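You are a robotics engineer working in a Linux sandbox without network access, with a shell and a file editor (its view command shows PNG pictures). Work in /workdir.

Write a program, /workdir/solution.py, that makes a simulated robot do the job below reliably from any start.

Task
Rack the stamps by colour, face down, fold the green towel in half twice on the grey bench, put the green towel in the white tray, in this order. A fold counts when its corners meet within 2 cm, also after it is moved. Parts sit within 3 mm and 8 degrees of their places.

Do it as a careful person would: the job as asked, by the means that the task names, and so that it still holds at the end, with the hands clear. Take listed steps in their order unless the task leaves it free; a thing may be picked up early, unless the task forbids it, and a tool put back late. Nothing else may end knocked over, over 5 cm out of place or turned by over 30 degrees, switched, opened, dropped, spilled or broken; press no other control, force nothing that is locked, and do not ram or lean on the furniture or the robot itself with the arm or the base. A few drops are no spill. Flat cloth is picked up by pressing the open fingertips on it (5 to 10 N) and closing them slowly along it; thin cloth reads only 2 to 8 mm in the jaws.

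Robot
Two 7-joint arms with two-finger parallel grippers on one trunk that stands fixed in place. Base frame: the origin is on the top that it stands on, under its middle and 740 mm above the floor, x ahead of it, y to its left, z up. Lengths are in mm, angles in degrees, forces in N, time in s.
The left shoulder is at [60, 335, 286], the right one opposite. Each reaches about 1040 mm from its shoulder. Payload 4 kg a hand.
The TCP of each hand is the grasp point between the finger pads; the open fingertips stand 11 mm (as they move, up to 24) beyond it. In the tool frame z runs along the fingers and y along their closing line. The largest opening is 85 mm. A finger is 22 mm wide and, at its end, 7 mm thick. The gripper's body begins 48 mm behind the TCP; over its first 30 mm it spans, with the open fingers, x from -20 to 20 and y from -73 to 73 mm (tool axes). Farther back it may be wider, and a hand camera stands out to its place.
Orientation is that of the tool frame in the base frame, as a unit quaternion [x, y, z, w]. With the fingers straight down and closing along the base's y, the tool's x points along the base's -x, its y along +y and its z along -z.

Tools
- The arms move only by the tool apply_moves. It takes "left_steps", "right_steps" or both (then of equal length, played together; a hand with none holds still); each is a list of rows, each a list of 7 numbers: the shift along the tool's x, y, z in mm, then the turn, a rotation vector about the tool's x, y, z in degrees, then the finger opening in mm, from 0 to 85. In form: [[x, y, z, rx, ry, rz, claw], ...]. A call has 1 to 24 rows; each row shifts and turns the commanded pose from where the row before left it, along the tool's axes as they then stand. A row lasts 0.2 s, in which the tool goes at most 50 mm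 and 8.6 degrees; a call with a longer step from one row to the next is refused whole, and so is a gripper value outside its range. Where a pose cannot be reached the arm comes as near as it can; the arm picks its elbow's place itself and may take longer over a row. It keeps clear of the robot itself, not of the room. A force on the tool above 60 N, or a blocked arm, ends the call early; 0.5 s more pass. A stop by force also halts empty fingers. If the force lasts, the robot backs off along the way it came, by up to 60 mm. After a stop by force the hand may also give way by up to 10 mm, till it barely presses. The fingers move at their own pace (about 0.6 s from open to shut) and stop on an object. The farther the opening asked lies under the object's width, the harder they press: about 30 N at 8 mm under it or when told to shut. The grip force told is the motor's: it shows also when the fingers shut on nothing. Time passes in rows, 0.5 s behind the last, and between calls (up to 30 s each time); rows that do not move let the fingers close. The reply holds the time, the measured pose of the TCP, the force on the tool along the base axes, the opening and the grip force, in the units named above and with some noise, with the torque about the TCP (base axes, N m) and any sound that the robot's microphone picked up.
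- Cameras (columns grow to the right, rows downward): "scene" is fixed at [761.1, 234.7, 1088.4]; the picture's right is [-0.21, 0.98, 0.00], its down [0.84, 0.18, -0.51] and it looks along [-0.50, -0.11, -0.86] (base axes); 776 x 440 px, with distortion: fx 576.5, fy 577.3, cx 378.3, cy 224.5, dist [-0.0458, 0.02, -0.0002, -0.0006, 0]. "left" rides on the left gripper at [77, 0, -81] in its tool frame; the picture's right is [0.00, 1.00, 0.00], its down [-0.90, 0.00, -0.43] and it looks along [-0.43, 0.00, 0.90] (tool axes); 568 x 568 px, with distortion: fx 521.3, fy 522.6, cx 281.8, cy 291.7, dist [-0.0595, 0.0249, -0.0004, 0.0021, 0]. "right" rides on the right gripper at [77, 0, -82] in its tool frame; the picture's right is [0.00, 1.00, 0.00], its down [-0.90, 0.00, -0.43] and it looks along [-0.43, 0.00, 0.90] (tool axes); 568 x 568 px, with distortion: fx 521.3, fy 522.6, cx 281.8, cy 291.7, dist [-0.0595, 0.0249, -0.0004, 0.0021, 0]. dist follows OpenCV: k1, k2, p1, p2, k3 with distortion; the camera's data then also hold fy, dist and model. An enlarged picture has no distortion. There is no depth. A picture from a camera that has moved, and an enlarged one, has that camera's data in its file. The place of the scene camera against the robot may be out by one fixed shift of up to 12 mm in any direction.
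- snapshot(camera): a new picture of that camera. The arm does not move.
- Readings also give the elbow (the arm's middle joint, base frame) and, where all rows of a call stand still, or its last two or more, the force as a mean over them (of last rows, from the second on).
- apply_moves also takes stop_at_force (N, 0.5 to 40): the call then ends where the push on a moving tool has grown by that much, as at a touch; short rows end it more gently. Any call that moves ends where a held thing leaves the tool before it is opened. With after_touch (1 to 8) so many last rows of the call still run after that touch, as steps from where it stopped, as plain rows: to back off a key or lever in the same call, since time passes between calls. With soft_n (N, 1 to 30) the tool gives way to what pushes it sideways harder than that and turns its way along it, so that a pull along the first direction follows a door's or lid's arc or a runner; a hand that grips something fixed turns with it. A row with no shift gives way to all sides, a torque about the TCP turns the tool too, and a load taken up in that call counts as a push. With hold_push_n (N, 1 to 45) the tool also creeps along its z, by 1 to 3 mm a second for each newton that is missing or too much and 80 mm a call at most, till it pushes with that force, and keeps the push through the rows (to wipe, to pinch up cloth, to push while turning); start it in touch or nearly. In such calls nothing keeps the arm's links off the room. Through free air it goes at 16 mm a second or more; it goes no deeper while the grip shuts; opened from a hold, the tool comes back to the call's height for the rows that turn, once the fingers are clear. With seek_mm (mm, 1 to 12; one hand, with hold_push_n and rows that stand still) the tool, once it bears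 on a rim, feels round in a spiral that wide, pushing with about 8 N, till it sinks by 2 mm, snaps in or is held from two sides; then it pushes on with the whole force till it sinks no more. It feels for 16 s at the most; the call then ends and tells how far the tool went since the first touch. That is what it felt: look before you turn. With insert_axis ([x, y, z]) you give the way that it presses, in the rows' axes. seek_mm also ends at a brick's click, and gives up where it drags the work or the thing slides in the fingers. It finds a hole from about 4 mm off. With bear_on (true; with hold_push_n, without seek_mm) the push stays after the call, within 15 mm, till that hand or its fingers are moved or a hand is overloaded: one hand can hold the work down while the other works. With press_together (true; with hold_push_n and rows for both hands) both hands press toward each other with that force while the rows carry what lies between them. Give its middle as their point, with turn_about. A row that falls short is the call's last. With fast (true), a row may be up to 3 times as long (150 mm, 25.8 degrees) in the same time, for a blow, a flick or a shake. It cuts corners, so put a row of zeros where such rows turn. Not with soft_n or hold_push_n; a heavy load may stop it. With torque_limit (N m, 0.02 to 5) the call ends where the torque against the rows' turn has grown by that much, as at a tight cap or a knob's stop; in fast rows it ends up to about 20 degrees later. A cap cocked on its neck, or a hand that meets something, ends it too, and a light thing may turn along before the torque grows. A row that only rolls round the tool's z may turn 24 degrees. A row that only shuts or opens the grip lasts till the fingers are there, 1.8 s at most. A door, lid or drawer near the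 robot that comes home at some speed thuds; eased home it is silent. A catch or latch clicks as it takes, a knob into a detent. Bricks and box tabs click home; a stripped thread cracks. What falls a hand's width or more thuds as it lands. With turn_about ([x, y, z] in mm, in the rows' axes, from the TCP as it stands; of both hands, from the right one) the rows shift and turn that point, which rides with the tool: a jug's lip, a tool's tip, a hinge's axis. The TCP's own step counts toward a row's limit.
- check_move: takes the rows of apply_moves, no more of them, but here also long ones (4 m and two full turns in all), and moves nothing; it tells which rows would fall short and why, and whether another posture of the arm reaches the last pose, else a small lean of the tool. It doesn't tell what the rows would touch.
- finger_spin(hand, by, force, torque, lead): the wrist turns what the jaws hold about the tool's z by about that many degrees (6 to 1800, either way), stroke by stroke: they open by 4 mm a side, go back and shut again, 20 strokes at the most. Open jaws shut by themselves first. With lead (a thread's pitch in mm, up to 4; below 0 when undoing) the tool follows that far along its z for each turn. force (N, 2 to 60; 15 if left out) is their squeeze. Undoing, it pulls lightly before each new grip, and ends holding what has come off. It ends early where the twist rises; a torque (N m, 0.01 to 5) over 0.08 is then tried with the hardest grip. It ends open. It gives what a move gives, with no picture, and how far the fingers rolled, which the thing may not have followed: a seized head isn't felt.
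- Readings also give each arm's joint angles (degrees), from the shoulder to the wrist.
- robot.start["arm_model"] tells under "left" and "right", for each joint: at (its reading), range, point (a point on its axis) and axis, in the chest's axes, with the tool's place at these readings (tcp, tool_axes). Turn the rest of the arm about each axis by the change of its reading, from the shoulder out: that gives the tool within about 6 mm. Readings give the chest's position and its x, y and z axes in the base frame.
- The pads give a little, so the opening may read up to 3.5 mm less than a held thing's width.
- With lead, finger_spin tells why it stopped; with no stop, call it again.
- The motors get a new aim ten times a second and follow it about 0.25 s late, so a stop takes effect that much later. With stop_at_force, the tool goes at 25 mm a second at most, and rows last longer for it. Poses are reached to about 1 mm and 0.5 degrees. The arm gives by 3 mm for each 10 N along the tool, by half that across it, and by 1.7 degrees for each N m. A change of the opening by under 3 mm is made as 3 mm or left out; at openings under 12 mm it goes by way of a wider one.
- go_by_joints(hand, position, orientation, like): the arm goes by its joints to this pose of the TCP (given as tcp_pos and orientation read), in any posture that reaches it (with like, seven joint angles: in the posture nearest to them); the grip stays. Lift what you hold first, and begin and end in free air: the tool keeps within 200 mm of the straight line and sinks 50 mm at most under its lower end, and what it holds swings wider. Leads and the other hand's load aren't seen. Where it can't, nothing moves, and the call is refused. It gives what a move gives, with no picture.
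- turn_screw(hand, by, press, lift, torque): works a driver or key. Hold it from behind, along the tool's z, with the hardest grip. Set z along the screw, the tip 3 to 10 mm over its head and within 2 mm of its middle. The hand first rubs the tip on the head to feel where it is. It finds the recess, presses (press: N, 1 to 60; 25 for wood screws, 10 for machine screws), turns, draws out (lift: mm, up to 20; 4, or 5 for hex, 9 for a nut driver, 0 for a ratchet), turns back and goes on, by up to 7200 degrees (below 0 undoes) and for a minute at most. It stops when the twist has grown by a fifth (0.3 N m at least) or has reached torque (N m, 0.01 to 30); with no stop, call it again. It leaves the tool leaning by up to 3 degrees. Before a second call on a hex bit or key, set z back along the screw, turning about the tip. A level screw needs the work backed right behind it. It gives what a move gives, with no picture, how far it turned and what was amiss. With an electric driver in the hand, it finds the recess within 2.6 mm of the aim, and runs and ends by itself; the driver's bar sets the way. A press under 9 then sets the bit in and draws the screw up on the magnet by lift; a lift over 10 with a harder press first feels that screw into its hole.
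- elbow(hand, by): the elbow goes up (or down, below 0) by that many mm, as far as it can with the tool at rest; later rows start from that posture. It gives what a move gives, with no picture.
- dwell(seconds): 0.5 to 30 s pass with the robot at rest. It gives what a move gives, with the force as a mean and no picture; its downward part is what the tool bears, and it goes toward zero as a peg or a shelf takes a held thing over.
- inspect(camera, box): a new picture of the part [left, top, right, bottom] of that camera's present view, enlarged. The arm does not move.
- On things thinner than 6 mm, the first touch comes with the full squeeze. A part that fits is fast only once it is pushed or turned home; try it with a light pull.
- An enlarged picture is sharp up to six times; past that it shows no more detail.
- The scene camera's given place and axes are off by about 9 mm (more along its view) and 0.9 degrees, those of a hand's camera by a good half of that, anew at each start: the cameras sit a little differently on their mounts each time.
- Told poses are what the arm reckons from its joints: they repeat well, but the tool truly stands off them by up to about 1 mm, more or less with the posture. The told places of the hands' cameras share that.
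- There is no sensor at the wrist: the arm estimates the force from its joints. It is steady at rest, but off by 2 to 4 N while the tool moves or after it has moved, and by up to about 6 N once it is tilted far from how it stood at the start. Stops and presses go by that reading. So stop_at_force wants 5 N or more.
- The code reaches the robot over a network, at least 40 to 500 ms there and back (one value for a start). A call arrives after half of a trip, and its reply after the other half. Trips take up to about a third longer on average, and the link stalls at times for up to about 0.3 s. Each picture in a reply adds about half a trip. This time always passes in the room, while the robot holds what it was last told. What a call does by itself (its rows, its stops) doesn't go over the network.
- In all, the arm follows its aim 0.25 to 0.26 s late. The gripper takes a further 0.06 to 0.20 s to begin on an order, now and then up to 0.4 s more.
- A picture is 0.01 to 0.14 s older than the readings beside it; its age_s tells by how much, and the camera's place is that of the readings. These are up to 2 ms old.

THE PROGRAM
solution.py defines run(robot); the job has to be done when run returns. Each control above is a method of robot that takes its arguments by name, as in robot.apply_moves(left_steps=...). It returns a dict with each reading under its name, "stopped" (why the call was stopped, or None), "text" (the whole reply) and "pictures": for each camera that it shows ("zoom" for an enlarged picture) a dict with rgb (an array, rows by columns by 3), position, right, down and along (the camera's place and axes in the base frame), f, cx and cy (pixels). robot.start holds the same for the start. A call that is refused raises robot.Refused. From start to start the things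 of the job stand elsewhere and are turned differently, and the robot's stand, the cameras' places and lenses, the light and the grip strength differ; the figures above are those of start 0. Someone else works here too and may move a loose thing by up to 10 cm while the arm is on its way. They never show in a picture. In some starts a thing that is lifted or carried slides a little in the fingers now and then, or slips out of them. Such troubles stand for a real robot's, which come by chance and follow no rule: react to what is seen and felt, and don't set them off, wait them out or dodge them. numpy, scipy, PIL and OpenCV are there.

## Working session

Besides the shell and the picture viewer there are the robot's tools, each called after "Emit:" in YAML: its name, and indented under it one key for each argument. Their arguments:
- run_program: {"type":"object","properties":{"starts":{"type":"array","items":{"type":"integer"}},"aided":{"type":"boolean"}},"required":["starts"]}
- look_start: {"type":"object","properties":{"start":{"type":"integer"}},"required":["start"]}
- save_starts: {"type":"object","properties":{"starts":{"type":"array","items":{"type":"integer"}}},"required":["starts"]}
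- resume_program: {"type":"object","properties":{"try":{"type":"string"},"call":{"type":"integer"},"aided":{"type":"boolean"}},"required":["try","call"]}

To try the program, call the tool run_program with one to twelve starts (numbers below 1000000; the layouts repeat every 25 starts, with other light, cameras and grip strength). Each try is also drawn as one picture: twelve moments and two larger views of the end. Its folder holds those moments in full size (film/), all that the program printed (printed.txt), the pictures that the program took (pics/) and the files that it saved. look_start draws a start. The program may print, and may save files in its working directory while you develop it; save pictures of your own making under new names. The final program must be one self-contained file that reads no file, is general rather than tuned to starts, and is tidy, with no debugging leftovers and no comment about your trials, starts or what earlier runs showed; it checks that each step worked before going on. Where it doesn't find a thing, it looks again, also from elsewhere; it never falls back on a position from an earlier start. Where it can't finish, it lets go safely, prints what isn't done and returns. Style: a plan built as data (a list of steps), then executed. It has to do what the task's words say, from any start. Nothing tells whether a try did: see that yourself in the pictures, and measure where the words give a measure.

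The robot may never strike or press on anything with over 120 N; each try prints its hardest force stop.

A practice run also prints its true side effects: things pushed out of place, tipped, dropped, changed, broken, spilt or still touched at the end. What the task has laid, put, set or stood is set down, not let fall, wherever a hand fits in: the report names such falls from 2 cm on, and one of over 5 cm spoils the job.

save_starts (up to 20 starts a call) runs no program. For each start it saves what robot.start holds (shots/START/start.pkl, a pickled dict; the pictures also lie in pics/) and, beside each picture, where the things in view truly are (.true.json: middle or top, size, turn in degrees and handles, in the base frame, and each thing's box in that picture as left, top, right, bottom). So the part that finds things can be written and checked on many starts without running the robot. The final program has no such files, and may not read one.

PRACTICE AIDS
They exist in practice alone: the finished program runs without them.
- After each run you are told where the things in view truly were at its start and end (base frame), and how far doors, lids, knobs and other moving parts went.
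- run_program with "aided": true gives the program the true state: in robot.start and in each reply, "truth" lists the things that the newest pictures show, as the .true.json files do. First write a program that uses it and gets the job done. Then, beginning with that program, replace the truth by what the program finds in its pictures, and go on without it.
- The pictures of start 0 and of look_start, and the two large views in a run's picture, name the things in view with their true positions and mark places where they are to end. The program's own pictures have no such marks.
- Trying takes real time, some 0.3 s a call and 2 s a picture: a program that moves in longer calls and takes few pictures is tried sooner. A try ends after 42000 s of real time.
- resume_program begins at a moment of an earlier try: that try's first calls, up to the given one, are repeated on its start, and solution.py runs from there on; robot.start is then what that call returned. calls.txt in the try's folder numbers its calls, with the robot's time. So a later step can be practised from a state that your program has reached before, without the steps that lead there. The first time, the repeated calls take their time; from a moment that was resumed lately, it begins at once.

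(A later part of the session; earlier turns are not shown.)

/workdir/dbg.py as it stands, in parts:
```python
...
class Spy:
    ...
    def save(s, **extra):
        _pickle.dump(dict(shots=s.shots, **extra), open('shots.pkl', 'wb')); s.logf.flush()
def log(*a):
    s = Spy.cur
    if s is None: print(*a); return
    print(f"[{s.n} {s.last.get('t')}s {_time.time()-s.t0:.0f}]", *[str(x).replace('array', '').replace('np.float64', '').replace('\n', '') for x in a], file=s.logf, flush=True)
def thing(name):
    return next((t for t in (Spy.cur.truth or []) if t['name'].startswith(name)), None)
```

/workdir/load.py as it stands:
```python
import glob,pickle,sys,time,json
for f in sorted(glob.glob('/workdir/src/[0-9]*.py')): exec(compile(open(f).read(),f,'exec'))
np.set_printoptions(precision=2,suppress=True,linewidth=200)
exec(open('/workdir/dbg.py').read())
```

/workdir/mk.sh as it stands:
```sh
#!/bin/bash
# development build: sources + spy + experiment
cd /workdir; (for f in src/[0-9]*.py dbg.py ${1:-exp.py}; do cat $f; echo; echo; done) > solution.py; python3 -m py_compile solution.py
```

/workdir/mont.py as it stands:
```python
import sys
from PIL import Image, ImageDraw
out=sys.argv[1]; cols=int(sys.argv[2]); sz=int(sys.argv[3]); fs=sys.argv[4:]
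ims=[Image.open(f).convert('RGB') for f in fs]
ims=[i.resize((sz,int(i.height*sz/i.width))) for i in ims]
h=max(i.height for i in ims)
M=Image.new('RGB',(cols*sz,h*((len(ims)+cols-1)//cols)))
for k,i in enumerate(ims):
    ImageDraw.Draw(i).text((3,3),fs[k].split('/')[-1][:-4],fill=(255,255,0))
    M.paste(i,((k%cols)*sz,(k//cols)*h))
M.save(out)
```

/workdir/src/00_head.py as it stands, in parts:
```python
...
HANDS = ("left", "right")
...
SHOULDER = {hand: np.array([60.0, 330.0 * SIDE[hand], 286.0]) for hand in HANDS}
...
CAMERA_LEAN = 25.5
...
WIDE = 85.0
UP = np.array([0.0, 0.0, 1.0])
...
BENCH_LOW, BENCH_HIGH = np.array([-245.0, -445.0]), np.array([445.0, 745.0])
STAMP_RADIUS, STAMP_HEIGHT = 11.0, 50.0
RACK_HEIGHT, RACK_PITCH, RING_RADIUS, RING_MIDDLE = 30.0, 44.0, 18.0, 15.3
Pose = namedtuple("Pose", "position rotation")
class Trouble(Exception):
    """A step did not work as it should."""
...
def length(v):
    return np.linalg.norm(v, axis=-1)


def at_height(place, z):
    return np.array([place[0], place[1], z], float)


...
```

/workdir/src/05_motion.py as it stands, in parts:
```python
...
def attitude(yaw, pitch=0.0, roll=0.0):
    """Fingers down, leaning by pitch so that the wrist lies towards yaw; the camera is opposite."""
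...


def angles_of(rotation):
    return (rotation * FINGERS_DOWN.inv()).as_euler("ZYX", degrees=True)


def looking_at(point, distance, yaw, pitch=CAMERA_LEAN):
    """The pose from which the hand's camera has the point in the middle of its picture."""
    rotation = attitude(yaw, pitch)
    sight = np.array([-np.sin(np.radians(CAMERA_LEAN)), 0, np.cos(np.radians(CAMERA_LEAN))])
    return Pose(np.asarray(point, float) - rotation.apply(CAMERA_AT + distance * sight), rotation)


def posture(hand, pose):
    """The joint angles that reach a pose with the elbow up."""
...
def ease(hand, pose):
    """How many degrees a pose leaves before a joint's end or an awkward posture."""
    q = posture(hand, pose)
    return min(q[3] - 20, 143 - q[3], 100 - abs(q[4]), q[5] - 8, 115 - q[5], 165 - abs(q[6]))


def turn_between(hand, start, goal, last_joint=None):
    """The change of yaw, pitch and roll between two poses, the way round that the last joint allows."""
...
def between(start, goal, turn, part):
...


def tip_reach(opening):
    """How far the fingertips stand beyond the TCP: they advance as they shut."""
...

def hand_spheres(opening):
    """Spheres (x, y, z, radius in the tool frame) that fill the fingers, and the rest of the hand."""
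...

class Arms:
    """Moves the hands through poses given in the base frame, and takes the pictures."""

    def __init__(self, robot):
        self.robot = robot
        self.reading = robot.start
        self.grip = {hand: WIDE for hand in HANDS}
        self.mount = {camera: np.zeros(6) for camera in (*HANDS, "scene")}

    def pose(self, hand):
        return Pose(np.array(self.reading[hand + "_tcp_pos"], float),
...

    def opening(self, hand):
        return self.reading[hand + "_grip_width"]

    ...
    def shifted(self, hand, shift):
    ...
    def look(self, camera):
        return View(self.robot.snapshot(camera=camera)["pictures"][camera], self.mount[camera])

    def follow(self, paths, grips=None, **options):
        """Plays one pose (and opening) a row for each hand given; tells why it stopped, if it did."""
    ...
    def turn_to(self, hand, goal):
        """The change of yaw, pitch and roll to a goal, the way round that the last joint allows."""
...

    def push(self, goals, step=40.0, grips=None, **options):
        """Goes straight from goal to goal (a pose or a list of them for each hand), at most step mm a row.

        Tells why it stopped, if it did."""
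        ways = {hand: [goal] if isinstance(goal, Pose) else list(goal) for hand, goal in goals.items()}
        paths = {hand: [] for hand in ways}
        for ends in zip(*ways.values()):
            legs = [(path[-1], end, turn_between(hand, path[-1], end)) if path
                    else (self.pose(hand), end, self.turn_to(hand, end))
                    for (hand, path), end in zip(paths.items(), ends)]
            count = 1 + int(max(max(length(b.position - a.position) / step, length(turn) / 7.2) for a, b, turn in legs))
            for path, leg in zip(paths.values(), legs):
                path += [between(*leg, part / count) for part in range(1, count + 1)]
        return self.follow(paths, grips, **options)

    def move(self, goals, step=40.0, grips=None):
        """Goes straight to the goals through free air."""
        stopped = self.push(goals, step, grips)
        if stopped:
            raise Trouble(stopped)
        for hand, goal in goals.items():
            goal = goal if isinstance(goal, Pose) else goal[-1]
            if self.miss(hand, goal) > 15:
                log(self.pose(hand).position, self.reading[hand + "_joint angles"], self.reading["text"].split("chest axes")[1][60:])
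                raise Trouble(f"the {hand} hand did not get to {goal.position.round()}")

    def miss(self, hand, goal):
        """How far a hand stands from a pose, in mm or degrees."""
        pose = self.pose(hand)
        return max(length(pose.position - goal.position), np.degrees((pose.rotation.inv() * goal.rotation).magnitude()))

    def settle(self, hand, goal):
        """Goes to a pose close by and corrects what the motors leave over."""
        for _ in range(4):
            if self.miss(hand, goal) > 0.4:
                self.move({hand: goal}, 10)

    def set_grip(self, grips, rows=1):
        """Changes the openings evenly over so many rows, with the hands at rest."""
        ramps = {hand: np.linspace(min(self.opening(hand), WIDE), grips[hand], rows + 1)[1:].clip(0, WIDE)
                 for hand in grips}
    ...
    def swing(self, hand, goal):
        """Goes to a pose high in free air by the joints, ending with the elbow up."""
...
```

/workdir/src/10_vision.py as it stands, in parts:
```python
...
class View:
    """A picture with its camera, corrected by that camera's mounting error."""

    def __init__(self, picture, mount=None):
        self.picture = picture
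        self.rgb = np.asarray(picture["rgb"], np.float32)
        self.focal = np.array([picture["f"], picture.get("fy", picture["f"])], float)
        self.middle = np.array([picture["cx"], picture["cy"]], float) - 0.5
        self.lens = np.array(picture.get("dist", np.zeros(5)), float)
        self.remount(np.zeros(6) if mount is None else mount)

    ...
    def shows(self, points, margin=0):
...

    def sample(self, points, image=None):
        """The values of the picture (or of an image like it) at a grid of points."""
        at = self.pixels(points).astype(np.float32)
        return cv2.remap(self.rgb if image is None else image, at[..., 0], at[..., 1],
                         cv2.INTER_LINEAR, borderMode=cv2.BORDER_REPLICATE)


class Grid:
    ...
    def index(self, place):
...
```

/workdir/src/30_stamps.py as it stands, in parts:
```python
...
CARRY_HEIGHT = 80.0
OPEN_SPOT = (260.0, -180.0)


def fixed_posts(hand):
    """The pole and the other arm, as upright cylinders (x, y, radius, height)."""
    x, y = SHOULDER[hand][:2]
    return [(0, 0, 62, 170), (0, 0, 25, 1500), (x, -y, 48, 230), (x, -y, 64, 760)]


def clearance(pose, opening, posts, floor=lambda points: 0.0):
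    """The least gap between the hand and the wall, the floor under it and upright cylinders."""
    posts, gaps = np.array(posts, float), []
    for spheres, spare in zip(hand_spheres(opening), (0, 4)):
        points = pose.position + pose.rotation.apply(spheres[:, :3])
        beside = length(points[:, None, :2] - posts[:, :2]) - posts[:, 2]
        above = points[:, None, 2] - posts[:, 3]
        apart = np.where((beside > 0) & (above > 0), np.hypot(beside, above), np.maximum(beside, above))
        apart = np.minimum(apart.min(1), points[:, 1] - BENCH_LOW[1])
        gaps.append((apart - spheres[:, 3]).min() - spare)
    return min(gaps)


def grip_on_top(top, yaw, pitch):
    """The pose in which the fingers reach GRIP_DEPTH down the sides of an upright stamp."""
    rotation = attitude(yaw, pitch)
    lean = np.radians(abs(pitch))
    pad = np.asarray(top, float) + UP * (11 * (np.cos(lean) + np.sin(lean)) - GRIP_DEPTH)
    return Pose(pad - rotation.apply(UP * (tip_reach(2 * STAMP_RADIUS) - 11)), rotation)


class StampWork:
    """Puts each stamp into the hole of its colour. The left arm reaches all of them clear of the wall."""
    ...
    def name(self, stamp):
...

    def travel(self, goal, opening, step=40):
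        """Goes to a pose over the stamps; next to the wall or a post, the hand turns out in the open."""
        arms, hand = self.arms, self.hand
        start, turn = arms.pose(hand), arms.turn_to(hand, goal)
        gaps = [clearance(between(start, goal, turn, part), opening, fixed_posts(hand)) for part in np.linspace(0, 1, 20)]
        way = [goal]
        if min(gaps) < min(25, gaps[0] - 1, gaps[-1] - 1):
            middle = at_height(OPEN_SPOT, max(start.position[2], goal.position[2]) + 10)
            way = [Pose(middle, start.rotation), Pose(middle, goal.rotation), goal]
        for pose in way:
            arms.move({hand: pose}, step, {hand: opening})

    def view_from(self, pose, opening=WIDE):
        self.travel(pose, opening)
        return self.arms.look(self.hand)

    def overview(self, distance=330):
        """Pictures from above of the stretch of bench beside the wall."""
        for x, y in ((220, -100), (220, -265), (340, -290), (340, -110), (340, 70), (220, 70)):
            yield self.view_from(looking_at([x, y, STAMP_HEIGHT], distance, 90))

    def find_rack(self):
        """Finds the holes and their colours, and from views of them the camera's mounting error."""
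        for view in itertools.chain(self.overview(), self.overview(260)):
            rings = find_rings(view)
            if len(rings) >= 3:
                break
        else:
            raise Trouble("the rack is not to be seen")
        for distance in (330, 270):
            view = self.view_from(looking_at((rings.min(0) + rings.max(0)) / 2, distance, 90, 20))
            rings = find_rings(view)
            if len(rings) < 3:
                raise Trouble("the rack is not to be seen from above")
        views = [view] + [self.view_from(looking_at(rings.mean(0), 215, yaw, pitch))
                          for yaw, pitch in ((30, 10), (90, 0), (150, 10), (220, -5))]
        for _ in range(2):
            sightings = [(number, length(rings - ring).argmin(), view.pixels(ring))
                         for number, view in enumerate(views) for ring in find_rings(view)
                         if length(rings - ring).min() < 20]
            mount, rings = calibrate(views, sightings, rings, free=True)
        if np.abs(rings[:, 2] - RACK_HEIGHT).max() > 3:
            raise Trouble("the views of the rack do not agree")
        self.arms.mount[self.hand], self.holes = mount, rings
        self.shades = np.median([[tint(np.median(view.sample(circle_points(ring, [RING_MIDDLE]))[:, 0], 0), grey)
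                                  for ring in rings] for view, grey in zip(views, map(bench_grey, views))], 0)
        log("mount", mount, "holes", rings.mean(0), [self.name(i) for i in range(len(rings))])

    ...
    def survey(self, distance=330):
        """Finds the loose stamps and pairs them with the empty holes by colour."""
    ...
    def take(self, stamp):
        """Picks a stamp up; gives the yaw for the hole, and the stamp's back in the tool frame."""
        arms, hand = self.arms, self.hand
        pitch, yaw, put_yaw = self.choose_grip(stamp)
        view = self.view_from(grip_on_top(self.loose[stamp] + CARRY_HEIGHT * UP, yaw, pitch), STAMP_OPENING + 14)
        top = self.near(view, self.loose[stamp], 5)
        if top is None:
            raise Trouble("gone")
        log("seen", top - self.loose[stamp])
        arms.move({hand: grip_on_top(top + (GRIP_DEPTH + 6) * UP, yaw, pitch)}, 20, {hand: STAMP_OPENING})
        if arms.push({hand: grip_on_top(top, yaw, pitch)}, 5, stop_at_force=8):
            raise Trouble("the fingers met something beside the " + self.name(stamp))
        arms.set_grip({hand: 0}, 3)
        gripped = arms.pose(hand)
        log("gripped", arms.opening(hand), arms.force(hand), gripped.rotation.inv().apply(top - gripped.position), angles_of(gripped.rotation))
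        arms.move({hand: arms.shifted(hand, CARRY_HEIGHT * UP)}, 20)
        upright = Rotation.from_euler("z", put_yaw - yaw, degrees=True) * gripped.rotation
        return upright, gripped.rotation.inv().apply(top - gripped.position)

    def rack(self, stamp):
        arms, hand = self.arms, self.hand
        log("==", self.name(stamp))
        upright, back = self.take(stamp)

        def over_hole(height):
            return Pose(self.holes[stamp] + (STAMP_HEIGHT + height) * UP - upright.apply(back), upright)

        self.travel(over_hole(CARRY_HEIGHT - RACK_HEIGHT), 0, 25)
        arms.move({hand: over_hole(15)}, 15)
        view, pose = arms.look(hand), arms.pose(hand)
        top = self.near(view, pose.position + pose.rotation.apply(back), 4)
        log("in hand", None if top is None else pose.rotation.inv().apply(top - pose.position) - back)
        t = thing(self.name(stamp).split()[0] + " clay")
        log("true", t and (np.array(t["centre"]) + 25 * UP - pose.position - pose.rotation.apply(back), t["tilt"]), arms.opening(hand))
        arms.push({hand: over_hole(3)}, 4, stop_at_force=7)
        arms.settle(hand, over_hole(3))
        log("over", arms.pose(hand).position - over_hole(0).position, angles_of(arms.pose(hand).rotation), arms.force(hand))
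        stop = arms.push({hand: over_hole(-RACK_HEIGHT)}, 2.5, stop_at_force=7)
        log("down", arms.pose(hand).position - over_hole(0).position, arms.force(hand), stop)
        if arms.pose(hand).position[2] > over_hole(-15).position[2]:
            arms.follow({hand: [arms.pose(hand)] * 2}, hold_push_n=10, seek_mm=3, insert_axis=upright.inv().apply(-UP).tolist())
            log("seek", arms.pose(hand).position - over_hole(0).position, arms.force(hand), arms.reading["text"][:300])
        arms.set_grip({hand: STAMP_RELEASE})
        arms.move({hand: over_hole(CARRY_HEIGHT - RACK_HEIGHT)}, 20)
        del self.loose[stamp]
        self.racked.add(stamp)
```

View /workdir/view/a.png

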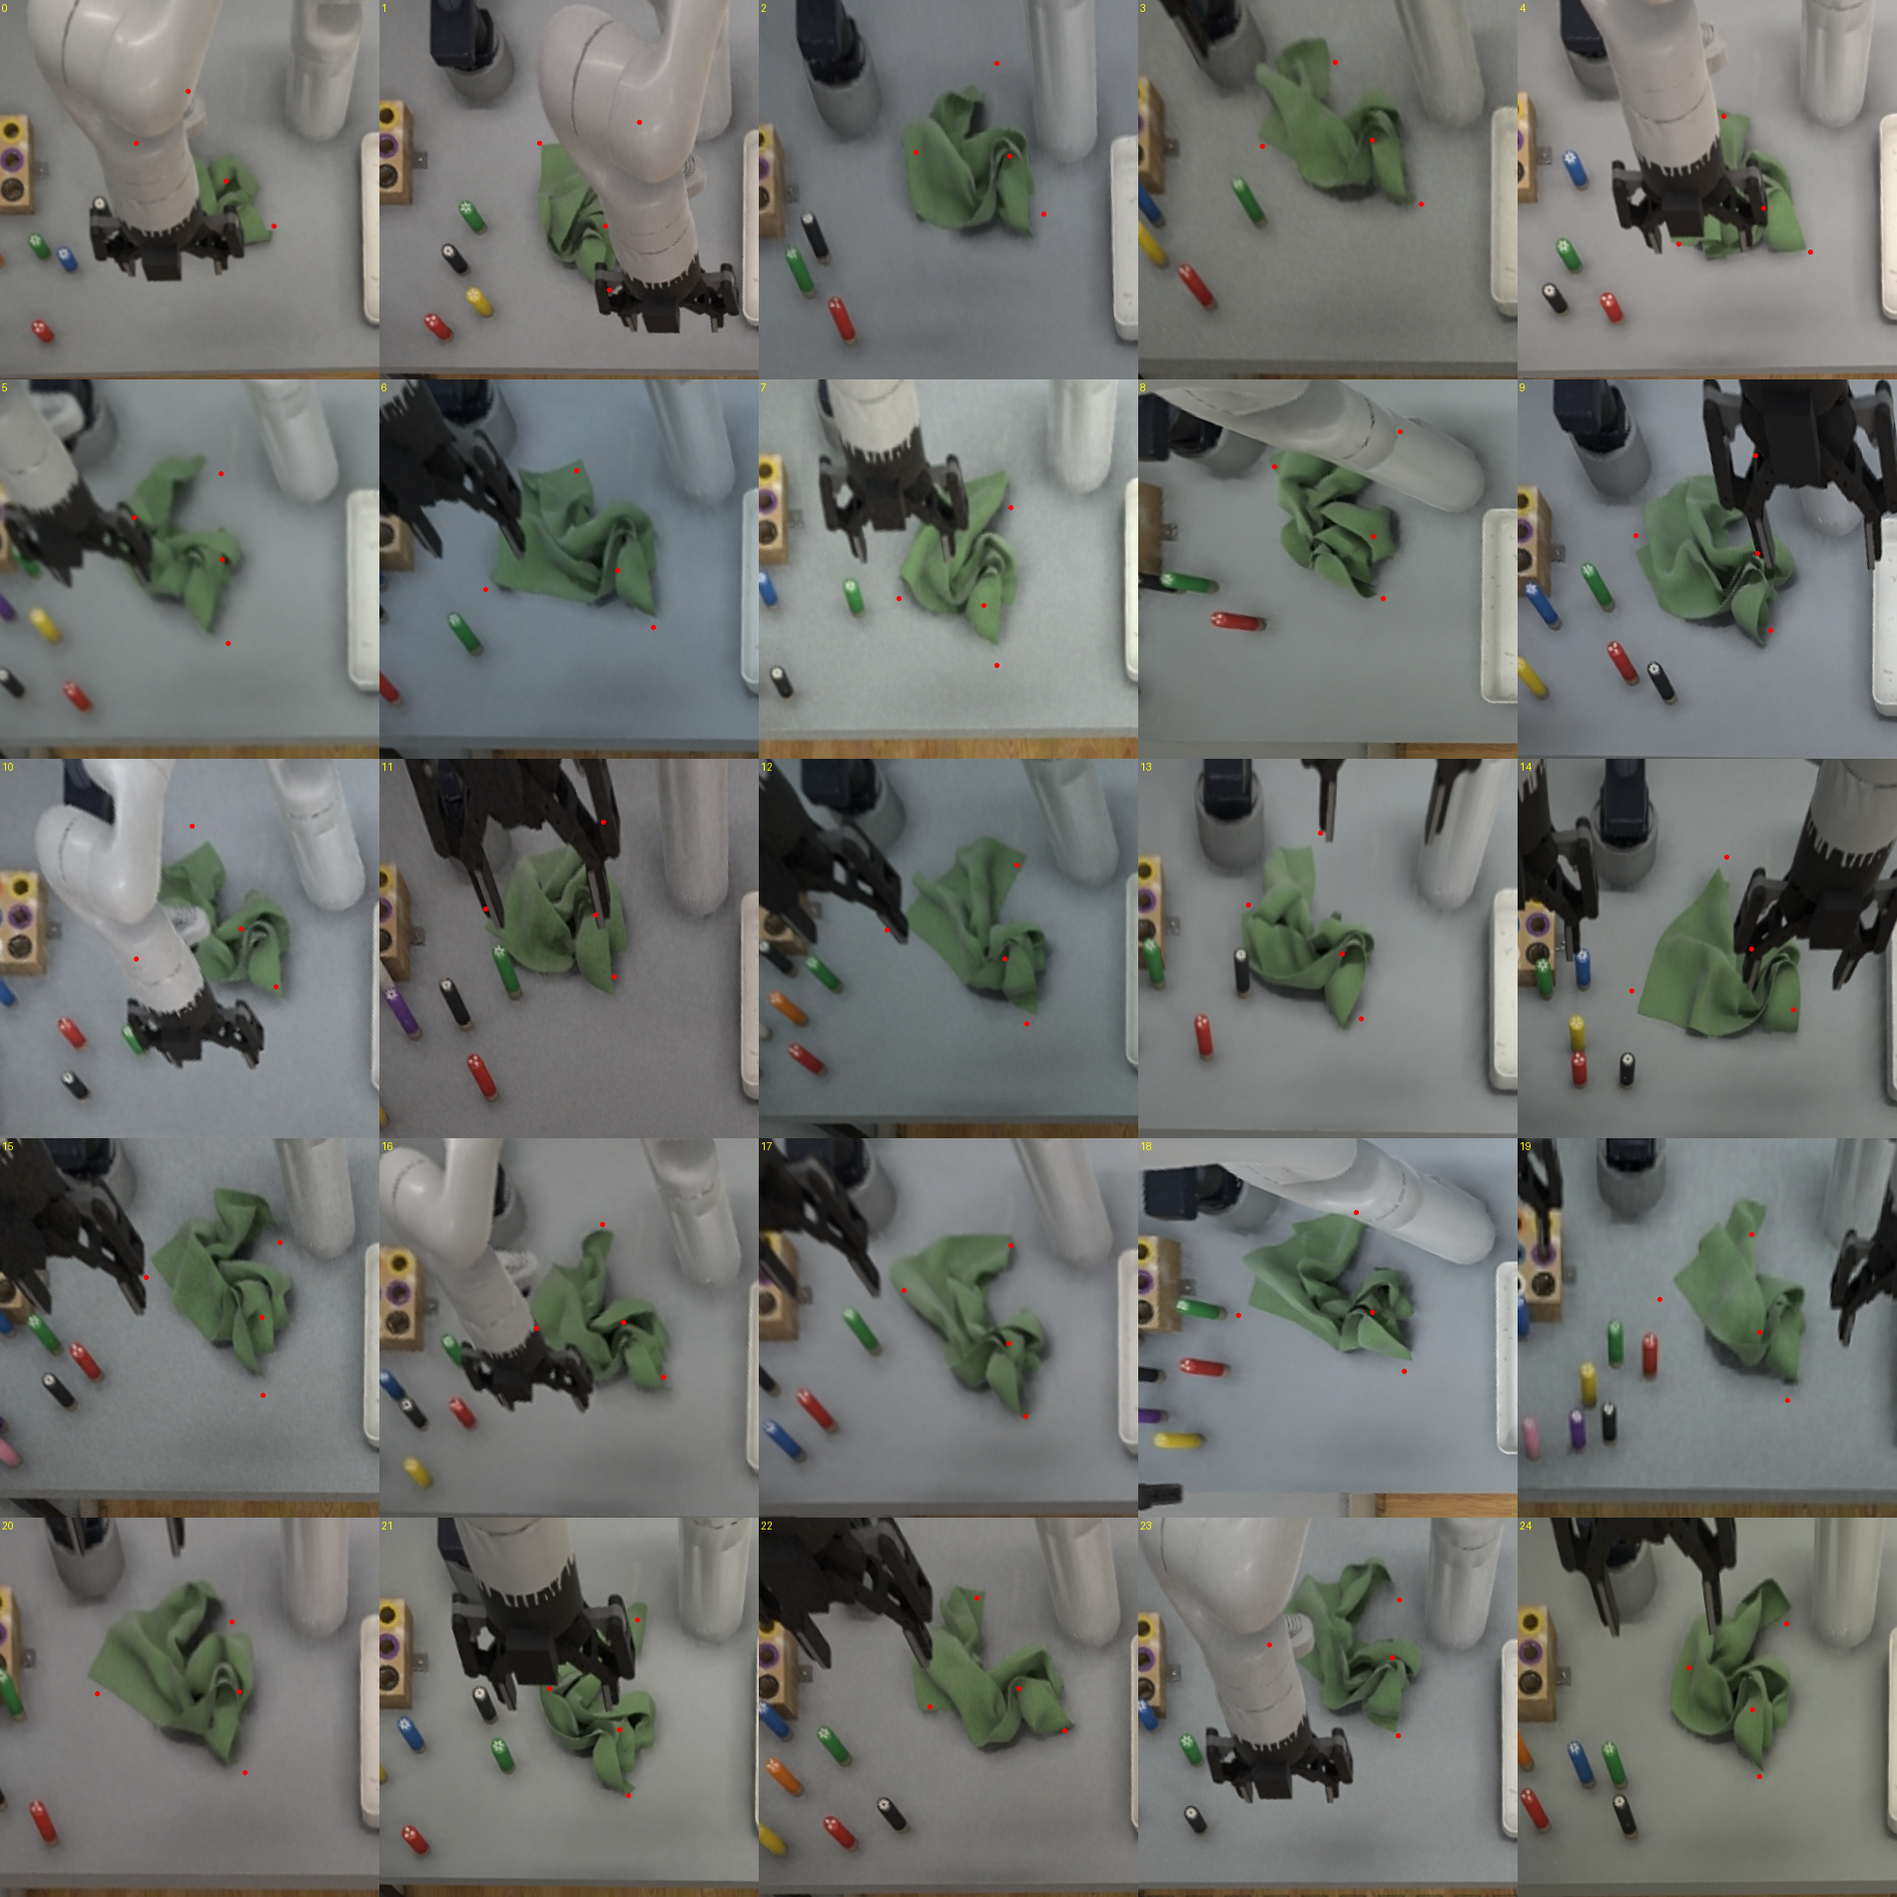

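```bash
cd /workdir && sed -n 1,24p runs/007_start9/log.txt | cut -c1-220; grep "in hand" runs/007_start*/log.txt | cut -d']' -f2- | tr '\n' ' '; fs=($(ls runs/007_start9/pics/*left.png)); echo ${#fs[@]}; python3 mont.py view/a.png 4 480 ${fs[@]: -5:2} ${fs[@]: -2:2}
```

```text
[1 3.2s 2] [9.2, 5.5, -7.3, 64.0, 1.9, 60.6, 88.7] [100.0, -328.8, 705.1]
[18 35.2s 34] mount [ 2.9  12.11  7.87  0.15 -0.83  0.1 ] holes [ 139.63 -169.01   28.99] ['black stamp', 'green stamp', 'blue stamp', 'purple stamp', 'white stamp', 'red stamp', 'orange stamp', 'pink stamp', 'yellow sta
[30 63.9s 71] survey [3, 3, 3, 4, 4, 4, 4, 2, 2] {'blue stamp': ([246.86, -93.1 ]), 'green stamp': ([217.64, -13.07]), 'yellow stamp': ([ 356.63, -110.45]), 'purple stamp': ([ 293.57, -174.88]), 'white stamp': ([ 238.63,
[30 63.9s 71] == white stamp
[30 63.9s 71] grip (64.0, 0, 135, 135)
[32 70.3s 76] seen [ 0.94 -0.41  0.  ]
[35 75.3s 79] gripped 22.0 [-1.  -1.2  0.6] [ 0.35 -0.29  4.21] [135.44   0.36  -0.02]
[39 79.4s 84] in hand None
[39 79.4s 84] true (([-0.97,  0.26,  1.31]), 0) 22.0
[42 82.5s 86] over [0.27 0.09 2.72] [135.44   0.36  -0.02] [ 0.9 -0.3  0.2]
[43 86.0s 89]   [stop] stopped in row 14 (left hand): the force on the tool changed by as much as was asked; the commanded pose now l
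[43 86.0s 89] down [ -0.03  -0.41 -22.18] [ 0.4 -1.   0.6] stopped in row 14 (left hand): the force on the tool changed by as much as was asked; the commanded pose now lies on the row's line, as far along as the tool got
[45 88.4s 91] == orange stamp
[45 88.4s 91] grip (64.0, 0, 135, 135)
[47 90.2s 93] seen [0.41 0.05 0.  ]
[50 95.1s 96] gripped 22.0 [-0.9  0.7 -0.9] [-0.02 -0.19  3.5 ] [134.82  -0.49   0.33]
[54 100.1s 101] in hand None
[54 100.1s 101] true (([ 0.31, -0.56,  0.91]), 0) 22.0
[59 104.8s 105] over [-0.06  0.6   2.78] [134.97  -0.61   0.62] [-1.1  0.  -0.8]
[60 108.2s 108]   [stop] stopped in row 14 (left hand): the force on the tool changed by as much as was asked; the commanded pose now l
[60 108.2s 108] down [ -0.06  -0.8  -21.52] [-0.4 -0.2  1.5] stopped in row 14 (left hand): the force on the tool changed by as much as was asked; the commanded pose now lies on the row's line, as far along as the tool g
[62 110.6s 110] == blue stamp
[62 110.6s 110] grip (63.925, 0, 135, 150)
[64 112.3s 112] seen [ 0.65 -0.34  0.  ]
 in hand None  in hand None  in hand None  in hand None  in hand [0.53 0.07 0.  ]  in hand None  in hand [-0.35 -0.84  0.05]  in hand None  in hand None  in hand None  in hand None  in hand None  in hand [ 0.58 -1.91 -0.01]  in hand None  in hand None  in hand None  in hand None  in hand None  in hand None  in hand None  in hand None  in hand [-1.32 -0.55  0.01]  in hand [-0.53  0.34  0.09]  in hand None  in hand None  in hand None  in hand [-1.22 -0.33  0.  ] 33
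```

View /workdir/view/a.png

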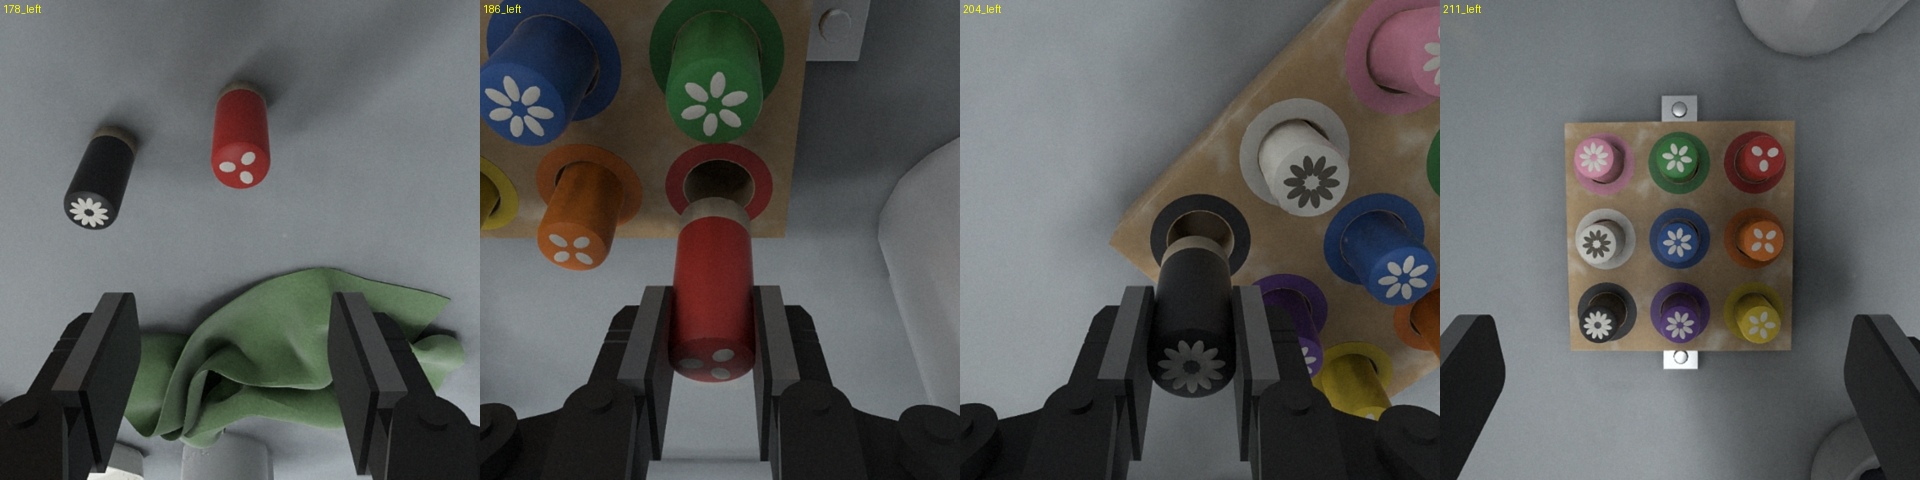

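```bash
cd /workdir && cp -r src src_old1 && python3 - <<'EOF'
import re
p='src/05_motion.py'; s=open(p).read()
s=s.replace('''def looking_at(''','''def tips_at(place, yaw, lean=(0.0, 0.0), opening=0.0):
    """The pose with the middle of the fingertips at a place; the wrist leans towards x and y by lean."""
    rotation = Rotation.from_euler("YX", [lean[0], -lean[1]], degrees=True) * attitude(yaw)
    return Pose(np.asarray(place, float) - rotation.apply(UP * tip_reach(opening)), rotation)


def looking_at(''',1)
s=s.replace("return min(q[3] - 20,","return min(q[1], q[3] - 20,")
s=s.replace('''class Arms:''','''def fixed_posts(hand):
    """The pole and the other arm's base, as upright cylinders (x, y, radius, height)."""
    x, y = SHOULDER[hand][:2]
    return [(0, 0, 62, 170), (0, 0, 25, 1500), (x, -y, 48, 230), (x, -y, 64, 760)]


def clearance(pose, opening, posts):
    """The least gap between the hand and the wall or upright cylinders."""
    posts, gaps = np.array(posts, float), []
    for spheres, spare in zip(hand_spheres(opening), (0, 4)):
        points = pose.position + pose.rotation.apply(spheres[:, :3])
        beside = length(points[:, None, :2] - posts[:, :2]) - posts[:, 2]
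        above = points[:, None, 2] - posts[:, 3]
        apart = np.where((beside > 0) & (above > 0), np.hypot(beside, above), np.maximum(beside, above))
        apart = np.minimum(apart.min(1), points[:, 1] - BENCH_LOW[1])
        gaps.append((apart - spheres[:, 3]).min() - spare)
    return min(gaps)


class Arms:''')
s=s.replace('''        self.mount = {camera: np.zeros(6) for camera in (*HANDS, "scene")}
''','''        self.mount = {camera: np.zeros(6) for camera in (*HANDS, "scene")}
        self.grey = {}
''')
s=s.replace('''    def opening(self, hand):''','''    def tips(self, hand):
        pose = self.pose(hand)
        return pose.position + pose.rotation.apply(UP * tip_reach(self.opening(hand)))

    def opening(self, hand):''')
s=s.replace('''        return View(self.robot.snapshot(camera=camera)["pictures"][camera], self.mount[camera])
''','''        fingers = (self.pose(camera), self.opening(camera)) if camera in HANDS else None
        return View(self.robot.snapshot(camera=camera)["pictures"][camera], self.mount[camera], fingers)
''')
a=s.index('    def push('); b=s.index('    def miss(')
s=s[:a]+'''    def push(self, goals, step=40.0, grips=None, **options):
        """Goes straight from goal to goal (a pose or a list of them for each hand), at most step mm a row.

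        grips gives one opening for a hand, or one for each goal. Tells why it stopped, if it did."""
        ways = {hand: [goal] if isinstance(goal, Pose) else list(goal) for hand, goal in goals.items()}
        paths, counts = {hand: [] for hand in ways}, []
        for ends in zip(*ways.values()):
            legs = [(path[-1], end, turn_between(hand, path[-1], end)) if path
                    else (self.pose(hand), end, self.turn_to(hand, end))
                    for (hand, path), end in zip(paths.items(), ends)]
            counts.append(1 + int(max(max(length(b.position - a.position) / step, length(turn) / 6.5)
                                      for a, b, turn in legs)))
            for path, leg in zip(paths.values(), legs):
                path += [between(*leg, part) for part in np.linspace(0, 1, counts[-1] + 1)[1:]]
        openings = {hand: np.repeat(np.broadcast_to(grip, len(counts)), counts) for hand, grip in (grips or {}).items()}
        watch(self, paths)  #dev
        return self.follow(paths, openings, **options)

    def move(self, goals, step=40.0, grips=None):
        """Goes straight to the goals through free air."""
        stopped = self.push(goals, step, grips)
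        if stopped:
            raise Trouble(stopped)
        for hand, goal in goals.items():
            goal = goal if isinstance(goal, Pose) else goal[-1]
            if self.miss(hand, goal) > 15:
                log(self.pose(hand).position, self.reading[hand + "_joint angles"], self.reading["text"].split("chest axes")[1][60:])
                raise Trouble(f"the {hand} hand did not get to {goal.position.round()}")

    def travel(self, hand, goal, opening=WIDE, step=45.0):
        """Goes to a pose over the things on the bench; next to the wall or a post, the hand turns out in the open."""
        start, turn, way = self.pose(hand), self.turn_to(hand, goal), [goal]
        gaps = [clearance(between(start, goal, turn, part), opening, fixed_posts(hand))
                for part in np.linspace(0, 1, 20)]
        if min(gaps) < min(25, gaps[0] - 1, gaps[-1] - 1):
            middle = np.clip((start.position + goal.position) / 2, (280, -180, 0), (450, 330, 0))
            middle[2] = max(start.position[2], goal.position[2]) + 10
            way = [Pose(middle, start.rotation), Pose(middle, goal.rotation), goal]
        self.move({hand: way}, step, {hand: opening})

    def look_down(self, hand, point, distance):
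        """A picture of a point from above, from the easy pose that takes the least turning."""
        def merit(pose):
            room = min(ease(hand, pose), clearance(pose, WIDE, fixed_posts(hand)) / 2, 15)
            return room - abs(self.turn_to(hand, pose)[0]) / 50 + angles_of(pose.rotation)[1] / 5

        poses = [looking_at(point, distance, yaw, pitch) for yaw in range(0, 360, 15) for pitch in (CAMERA_LEAN, 12)]
        self.travel(hand, max(poses, key=merit))
        return self.look(hand)

'''+s[b:]
open(p,'w').write(s)

p='src/10_vision.py'; s=open(p).read()
s=s.replace('''mount=None):
        self.picture = picture''','''mount=None, fingers=None):
        self.picture, self.fingers = picture, fingers''')
s=s.replace('''    def sample(self''','''    def sees(self, points):
        """Whether points lie in the picture, and not behind the fingers of the camera's own hand."""
        if self.fingers is None:
            return self.shows(points, 2)
        pose, opening = self.fingers
        axes = pose.rotation.as_matrix()
        eye, rays = (self.origin - pose.position) @ axes, (points - self.origin) @ axes
        passing = eye + rays * ((tip_reach(opening) - eye[2]) / np.maximum(rays[..., 2:], 1e-3))
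        behind, aside = 15 - passing[..., 0], np.abs(passing[..., 1]) - opening / 2
        return self.shows(points, 2) & ~((behind > 0) & (aside > -3) & (aside < 12 + behind))

    def sample(self''')
open(p,'w').write(s)

p='src/30_stamps.py'; s=open(p).read()
a=s.index('OPEN_SPOT'); b=s.index('def grip_on_top')
s=s[:a]+'\n\n'+s[b:]
a=s.index('    def travel('); b=s.index('    def find_rack')
s=s[:a]+'''    def view_from(self, pose, opening=WIDE):
        self.arms.travel(self.hand, pose, opening)
        return self.arms.look(self.hand)

    def overview(self, distance=330):
        """Pictures from above of the stretch of bench beside the wall."""
        for x, y in ((220, -100), (220, -265), (340, -290), (340, -110), (340, 70), (240, 70)):
            yield self.arms.look_down(self.hand, [x, y, STAMP_HEIGHT], distance)

'''+s[b:]
s=s.replace("self.travel(over_hole(CARRY_HEIGHT - RACK_HEIGHT), 0, 25)","arms.travel(hand, over_hole(CARRY_HEIGHT - RACK_HEIGHT), 0, 25)")
s=s.replace('''        gripped = arms.pose(hand)
''','''        gripped = arms.pose(hand)
        if abs(arms.opening(hand) - 2 * STAMP_RADIUS) > 4:
            raise Trouble("the fingers missed the " + self.name(stamp))
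''')
open(p,'w').write(s)
EOF
cat >> dbg.py <<'EOF'
def watch(arms, paths):
    for h, path in paths.items():
        e = [ease(h, p) for p in path]; k = int(np.argmin(e)); q = arms.reading[h + "_joint angles"]
        if e[k] < 2: log("  [ease]", h, k, len(e), path[k].position.round(), posture(h, path[k]).round())
        if abs(q[2]) > 75 or q[1] < 0: log("  [joints]", h, q)
EOF
cat > exp.py <<'EOF'
def run(robot):
    robot = Spy(robot); arms = Arms(robot)
    try:
        arms.swing("right", Pose(np.array([610., -180, 615]), attitude(-75, 0, 50)))
        arms.swing("left", looking_at([300, -80, 50], 330, 75))
        w = StampWork(arms); w.find_rack(); w.survey()
        for s in sorted(w.loose, key=lambda s: length(w.loose[s] - w.holes.mean(0))):
            for attempt in range(2):
                try:
                    if s in w.loose: w.rack(s)
                    break
                except Trouble as e:
                    log("TROUBLE", e, arms.opening("left"), arms.reading["text"][:400]); arms.look("left"); arms.look("scene"); log(thing(w.name(s).split()[0] + " clay"))
                    arms.push({"left": arms.shifted("left", 50 * UP)}); w.survey()
        w.view_from(looking_at(w.holes.mean(0), 270, 90, 20))
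        arms.look_down("left", [400, 50, 0], 330)
        arms.move({"left": tips_at((520, 330, 220), 90)})
        arms.look_down("left", [250, 510, 0], 400)
        arms.move({"left": tips_at((480, 450, 180), 135)})
        arms.swing("right", looking_at([230, -170, 58], 300, 0, 35)); arms.look("scene")
        for d, yaw, pitch in ((330, 0, 35), (170, -25, 40), (170, 25, 40)):
            arms.move({"right": looking_at(at_height(w.holes.mean(0), 58), d, yaw, pitch)}); arms.look("right")
        arms.move({"right": tips_at((380, -50, 200), -30)})
        arms.look_down("right", [190, 160, 0], 400)
        log(arms.reading["right_joint angles"], arms.reading["left_joint angles"])
    except Trouble as e:
        log("TROUBLE", e)
    finally:
        robot.save(mount=arms.mount, holes=w.holes)
EOF
cat > /tmp/t.py <<'EOF'
exec(open('/workdir/load.py').read())
for d,yaw,pitch in ((330, 0, 35), (170, -25, 40), (170, 25, 40),(170,10,45),(200,-30,35)):
    P=looking_at([140,-170,58],d,yaw,pitch); print(P.position,posture('right',P).round(),clearance(P,85,fixed_posts('right')))
for P in (tips_at((520, 330, 220), 90),tips_at((480, 450, 180), 135),looking_at([300, -80, 50], 330, 75)): print(posture('left',P).round())
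EOF
python3 /tmp/t.py; ./mk.sh
```

```text
[ 211.08 -170.    272.96] [ 26.  14.   0. 109. -15.  90. 158.] 193.75
[ 184.85 -190.91  111.04] [ 10.  31.   0. 132. -27.  55. 168.] 100.01021663090495
[ 184.85 -149.09  111.04] [ 41.  37.   0. 114. -11.  68. 172.] 121.37375812183865
[ 193.1  -160.64  106.53] [ 31.  40.   0. 115. -16.  69. 171.] 145.08565656748434
[ 182.98 -194.81  144.74] [ 10.  20.   0. 134. -26.  57. 161.] 91.42677785569902
[-0. 24.  0. 88. -0. 68. 90.]
[-16.  23.   0.  97.  -0.  60.  61.]
[ 41.  13.   0. 104. -28.  55.  79.]
```

```bash
cd /workdir && sed -i 's/def looking_at(point, distance, yaw, pitch=CAMERA_LEAN):/def looking_at(point, distance, yaw, pitch=CAMERA_LEAN, roll=0.0):/; /in the middle of its picture/{n;s/attitude(yaw, pitch)/attitude(yaw, pitch, roll)/}' src/05_motion.py && cat > /tmp/t.py <<'EOF'
exec(open('/workdir/load.py').read())
for a in ((300, 0, 35,-12), (170, 0, 25,-20), (170, -30, 45,-15),(150,-10,25,-10)):
    P=looking_at([140,-170,58],*a); print(P.position,posture('right',P).round(),clearance(P,85,fixed_posts('right')))
EOF
python3 /tmp/t.py
```

```text
[ 203.75 -130.54  239.97] [ 40.  22.   0. 104. -11.  89. 148.] 153.9339823957933
[ 172.22 -145.22  118.08] [ 51.  30.   0. 119.  -6.  63. 138.] 101.59420649906866
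[ 194.56 -179.85  104.78] [ 18.  39.   0. 120. -21.  65. 156.] 158.82649293403435
[ 175.02 -166.59  101.29] [ 38.  26.   0. 129. -14.  50. 146.] 120.78505519834425
```

```bash
cd /workdir && python3 - <<'EOF'
s=open('exp.py').read()
s=s.replace('looking_at([230, -170, 58], 300, 0, 35)','looking_at([230, -170, 58], 330, 0, 35, -12)')
s=s.replace('for d, yaw, pitch in ((330, 0, 35), (170, -25, 40), (170, 25, 40)):','for a in ((300, 0, 35, -12), (175, 0, 25, -20), (175, -30, 45, -15)):').replace('58), d, yaw, pitch)','58), *a)')
open('exp.py','w').write(s)
EOF
./mk.sh
```

```text
(no output)
```

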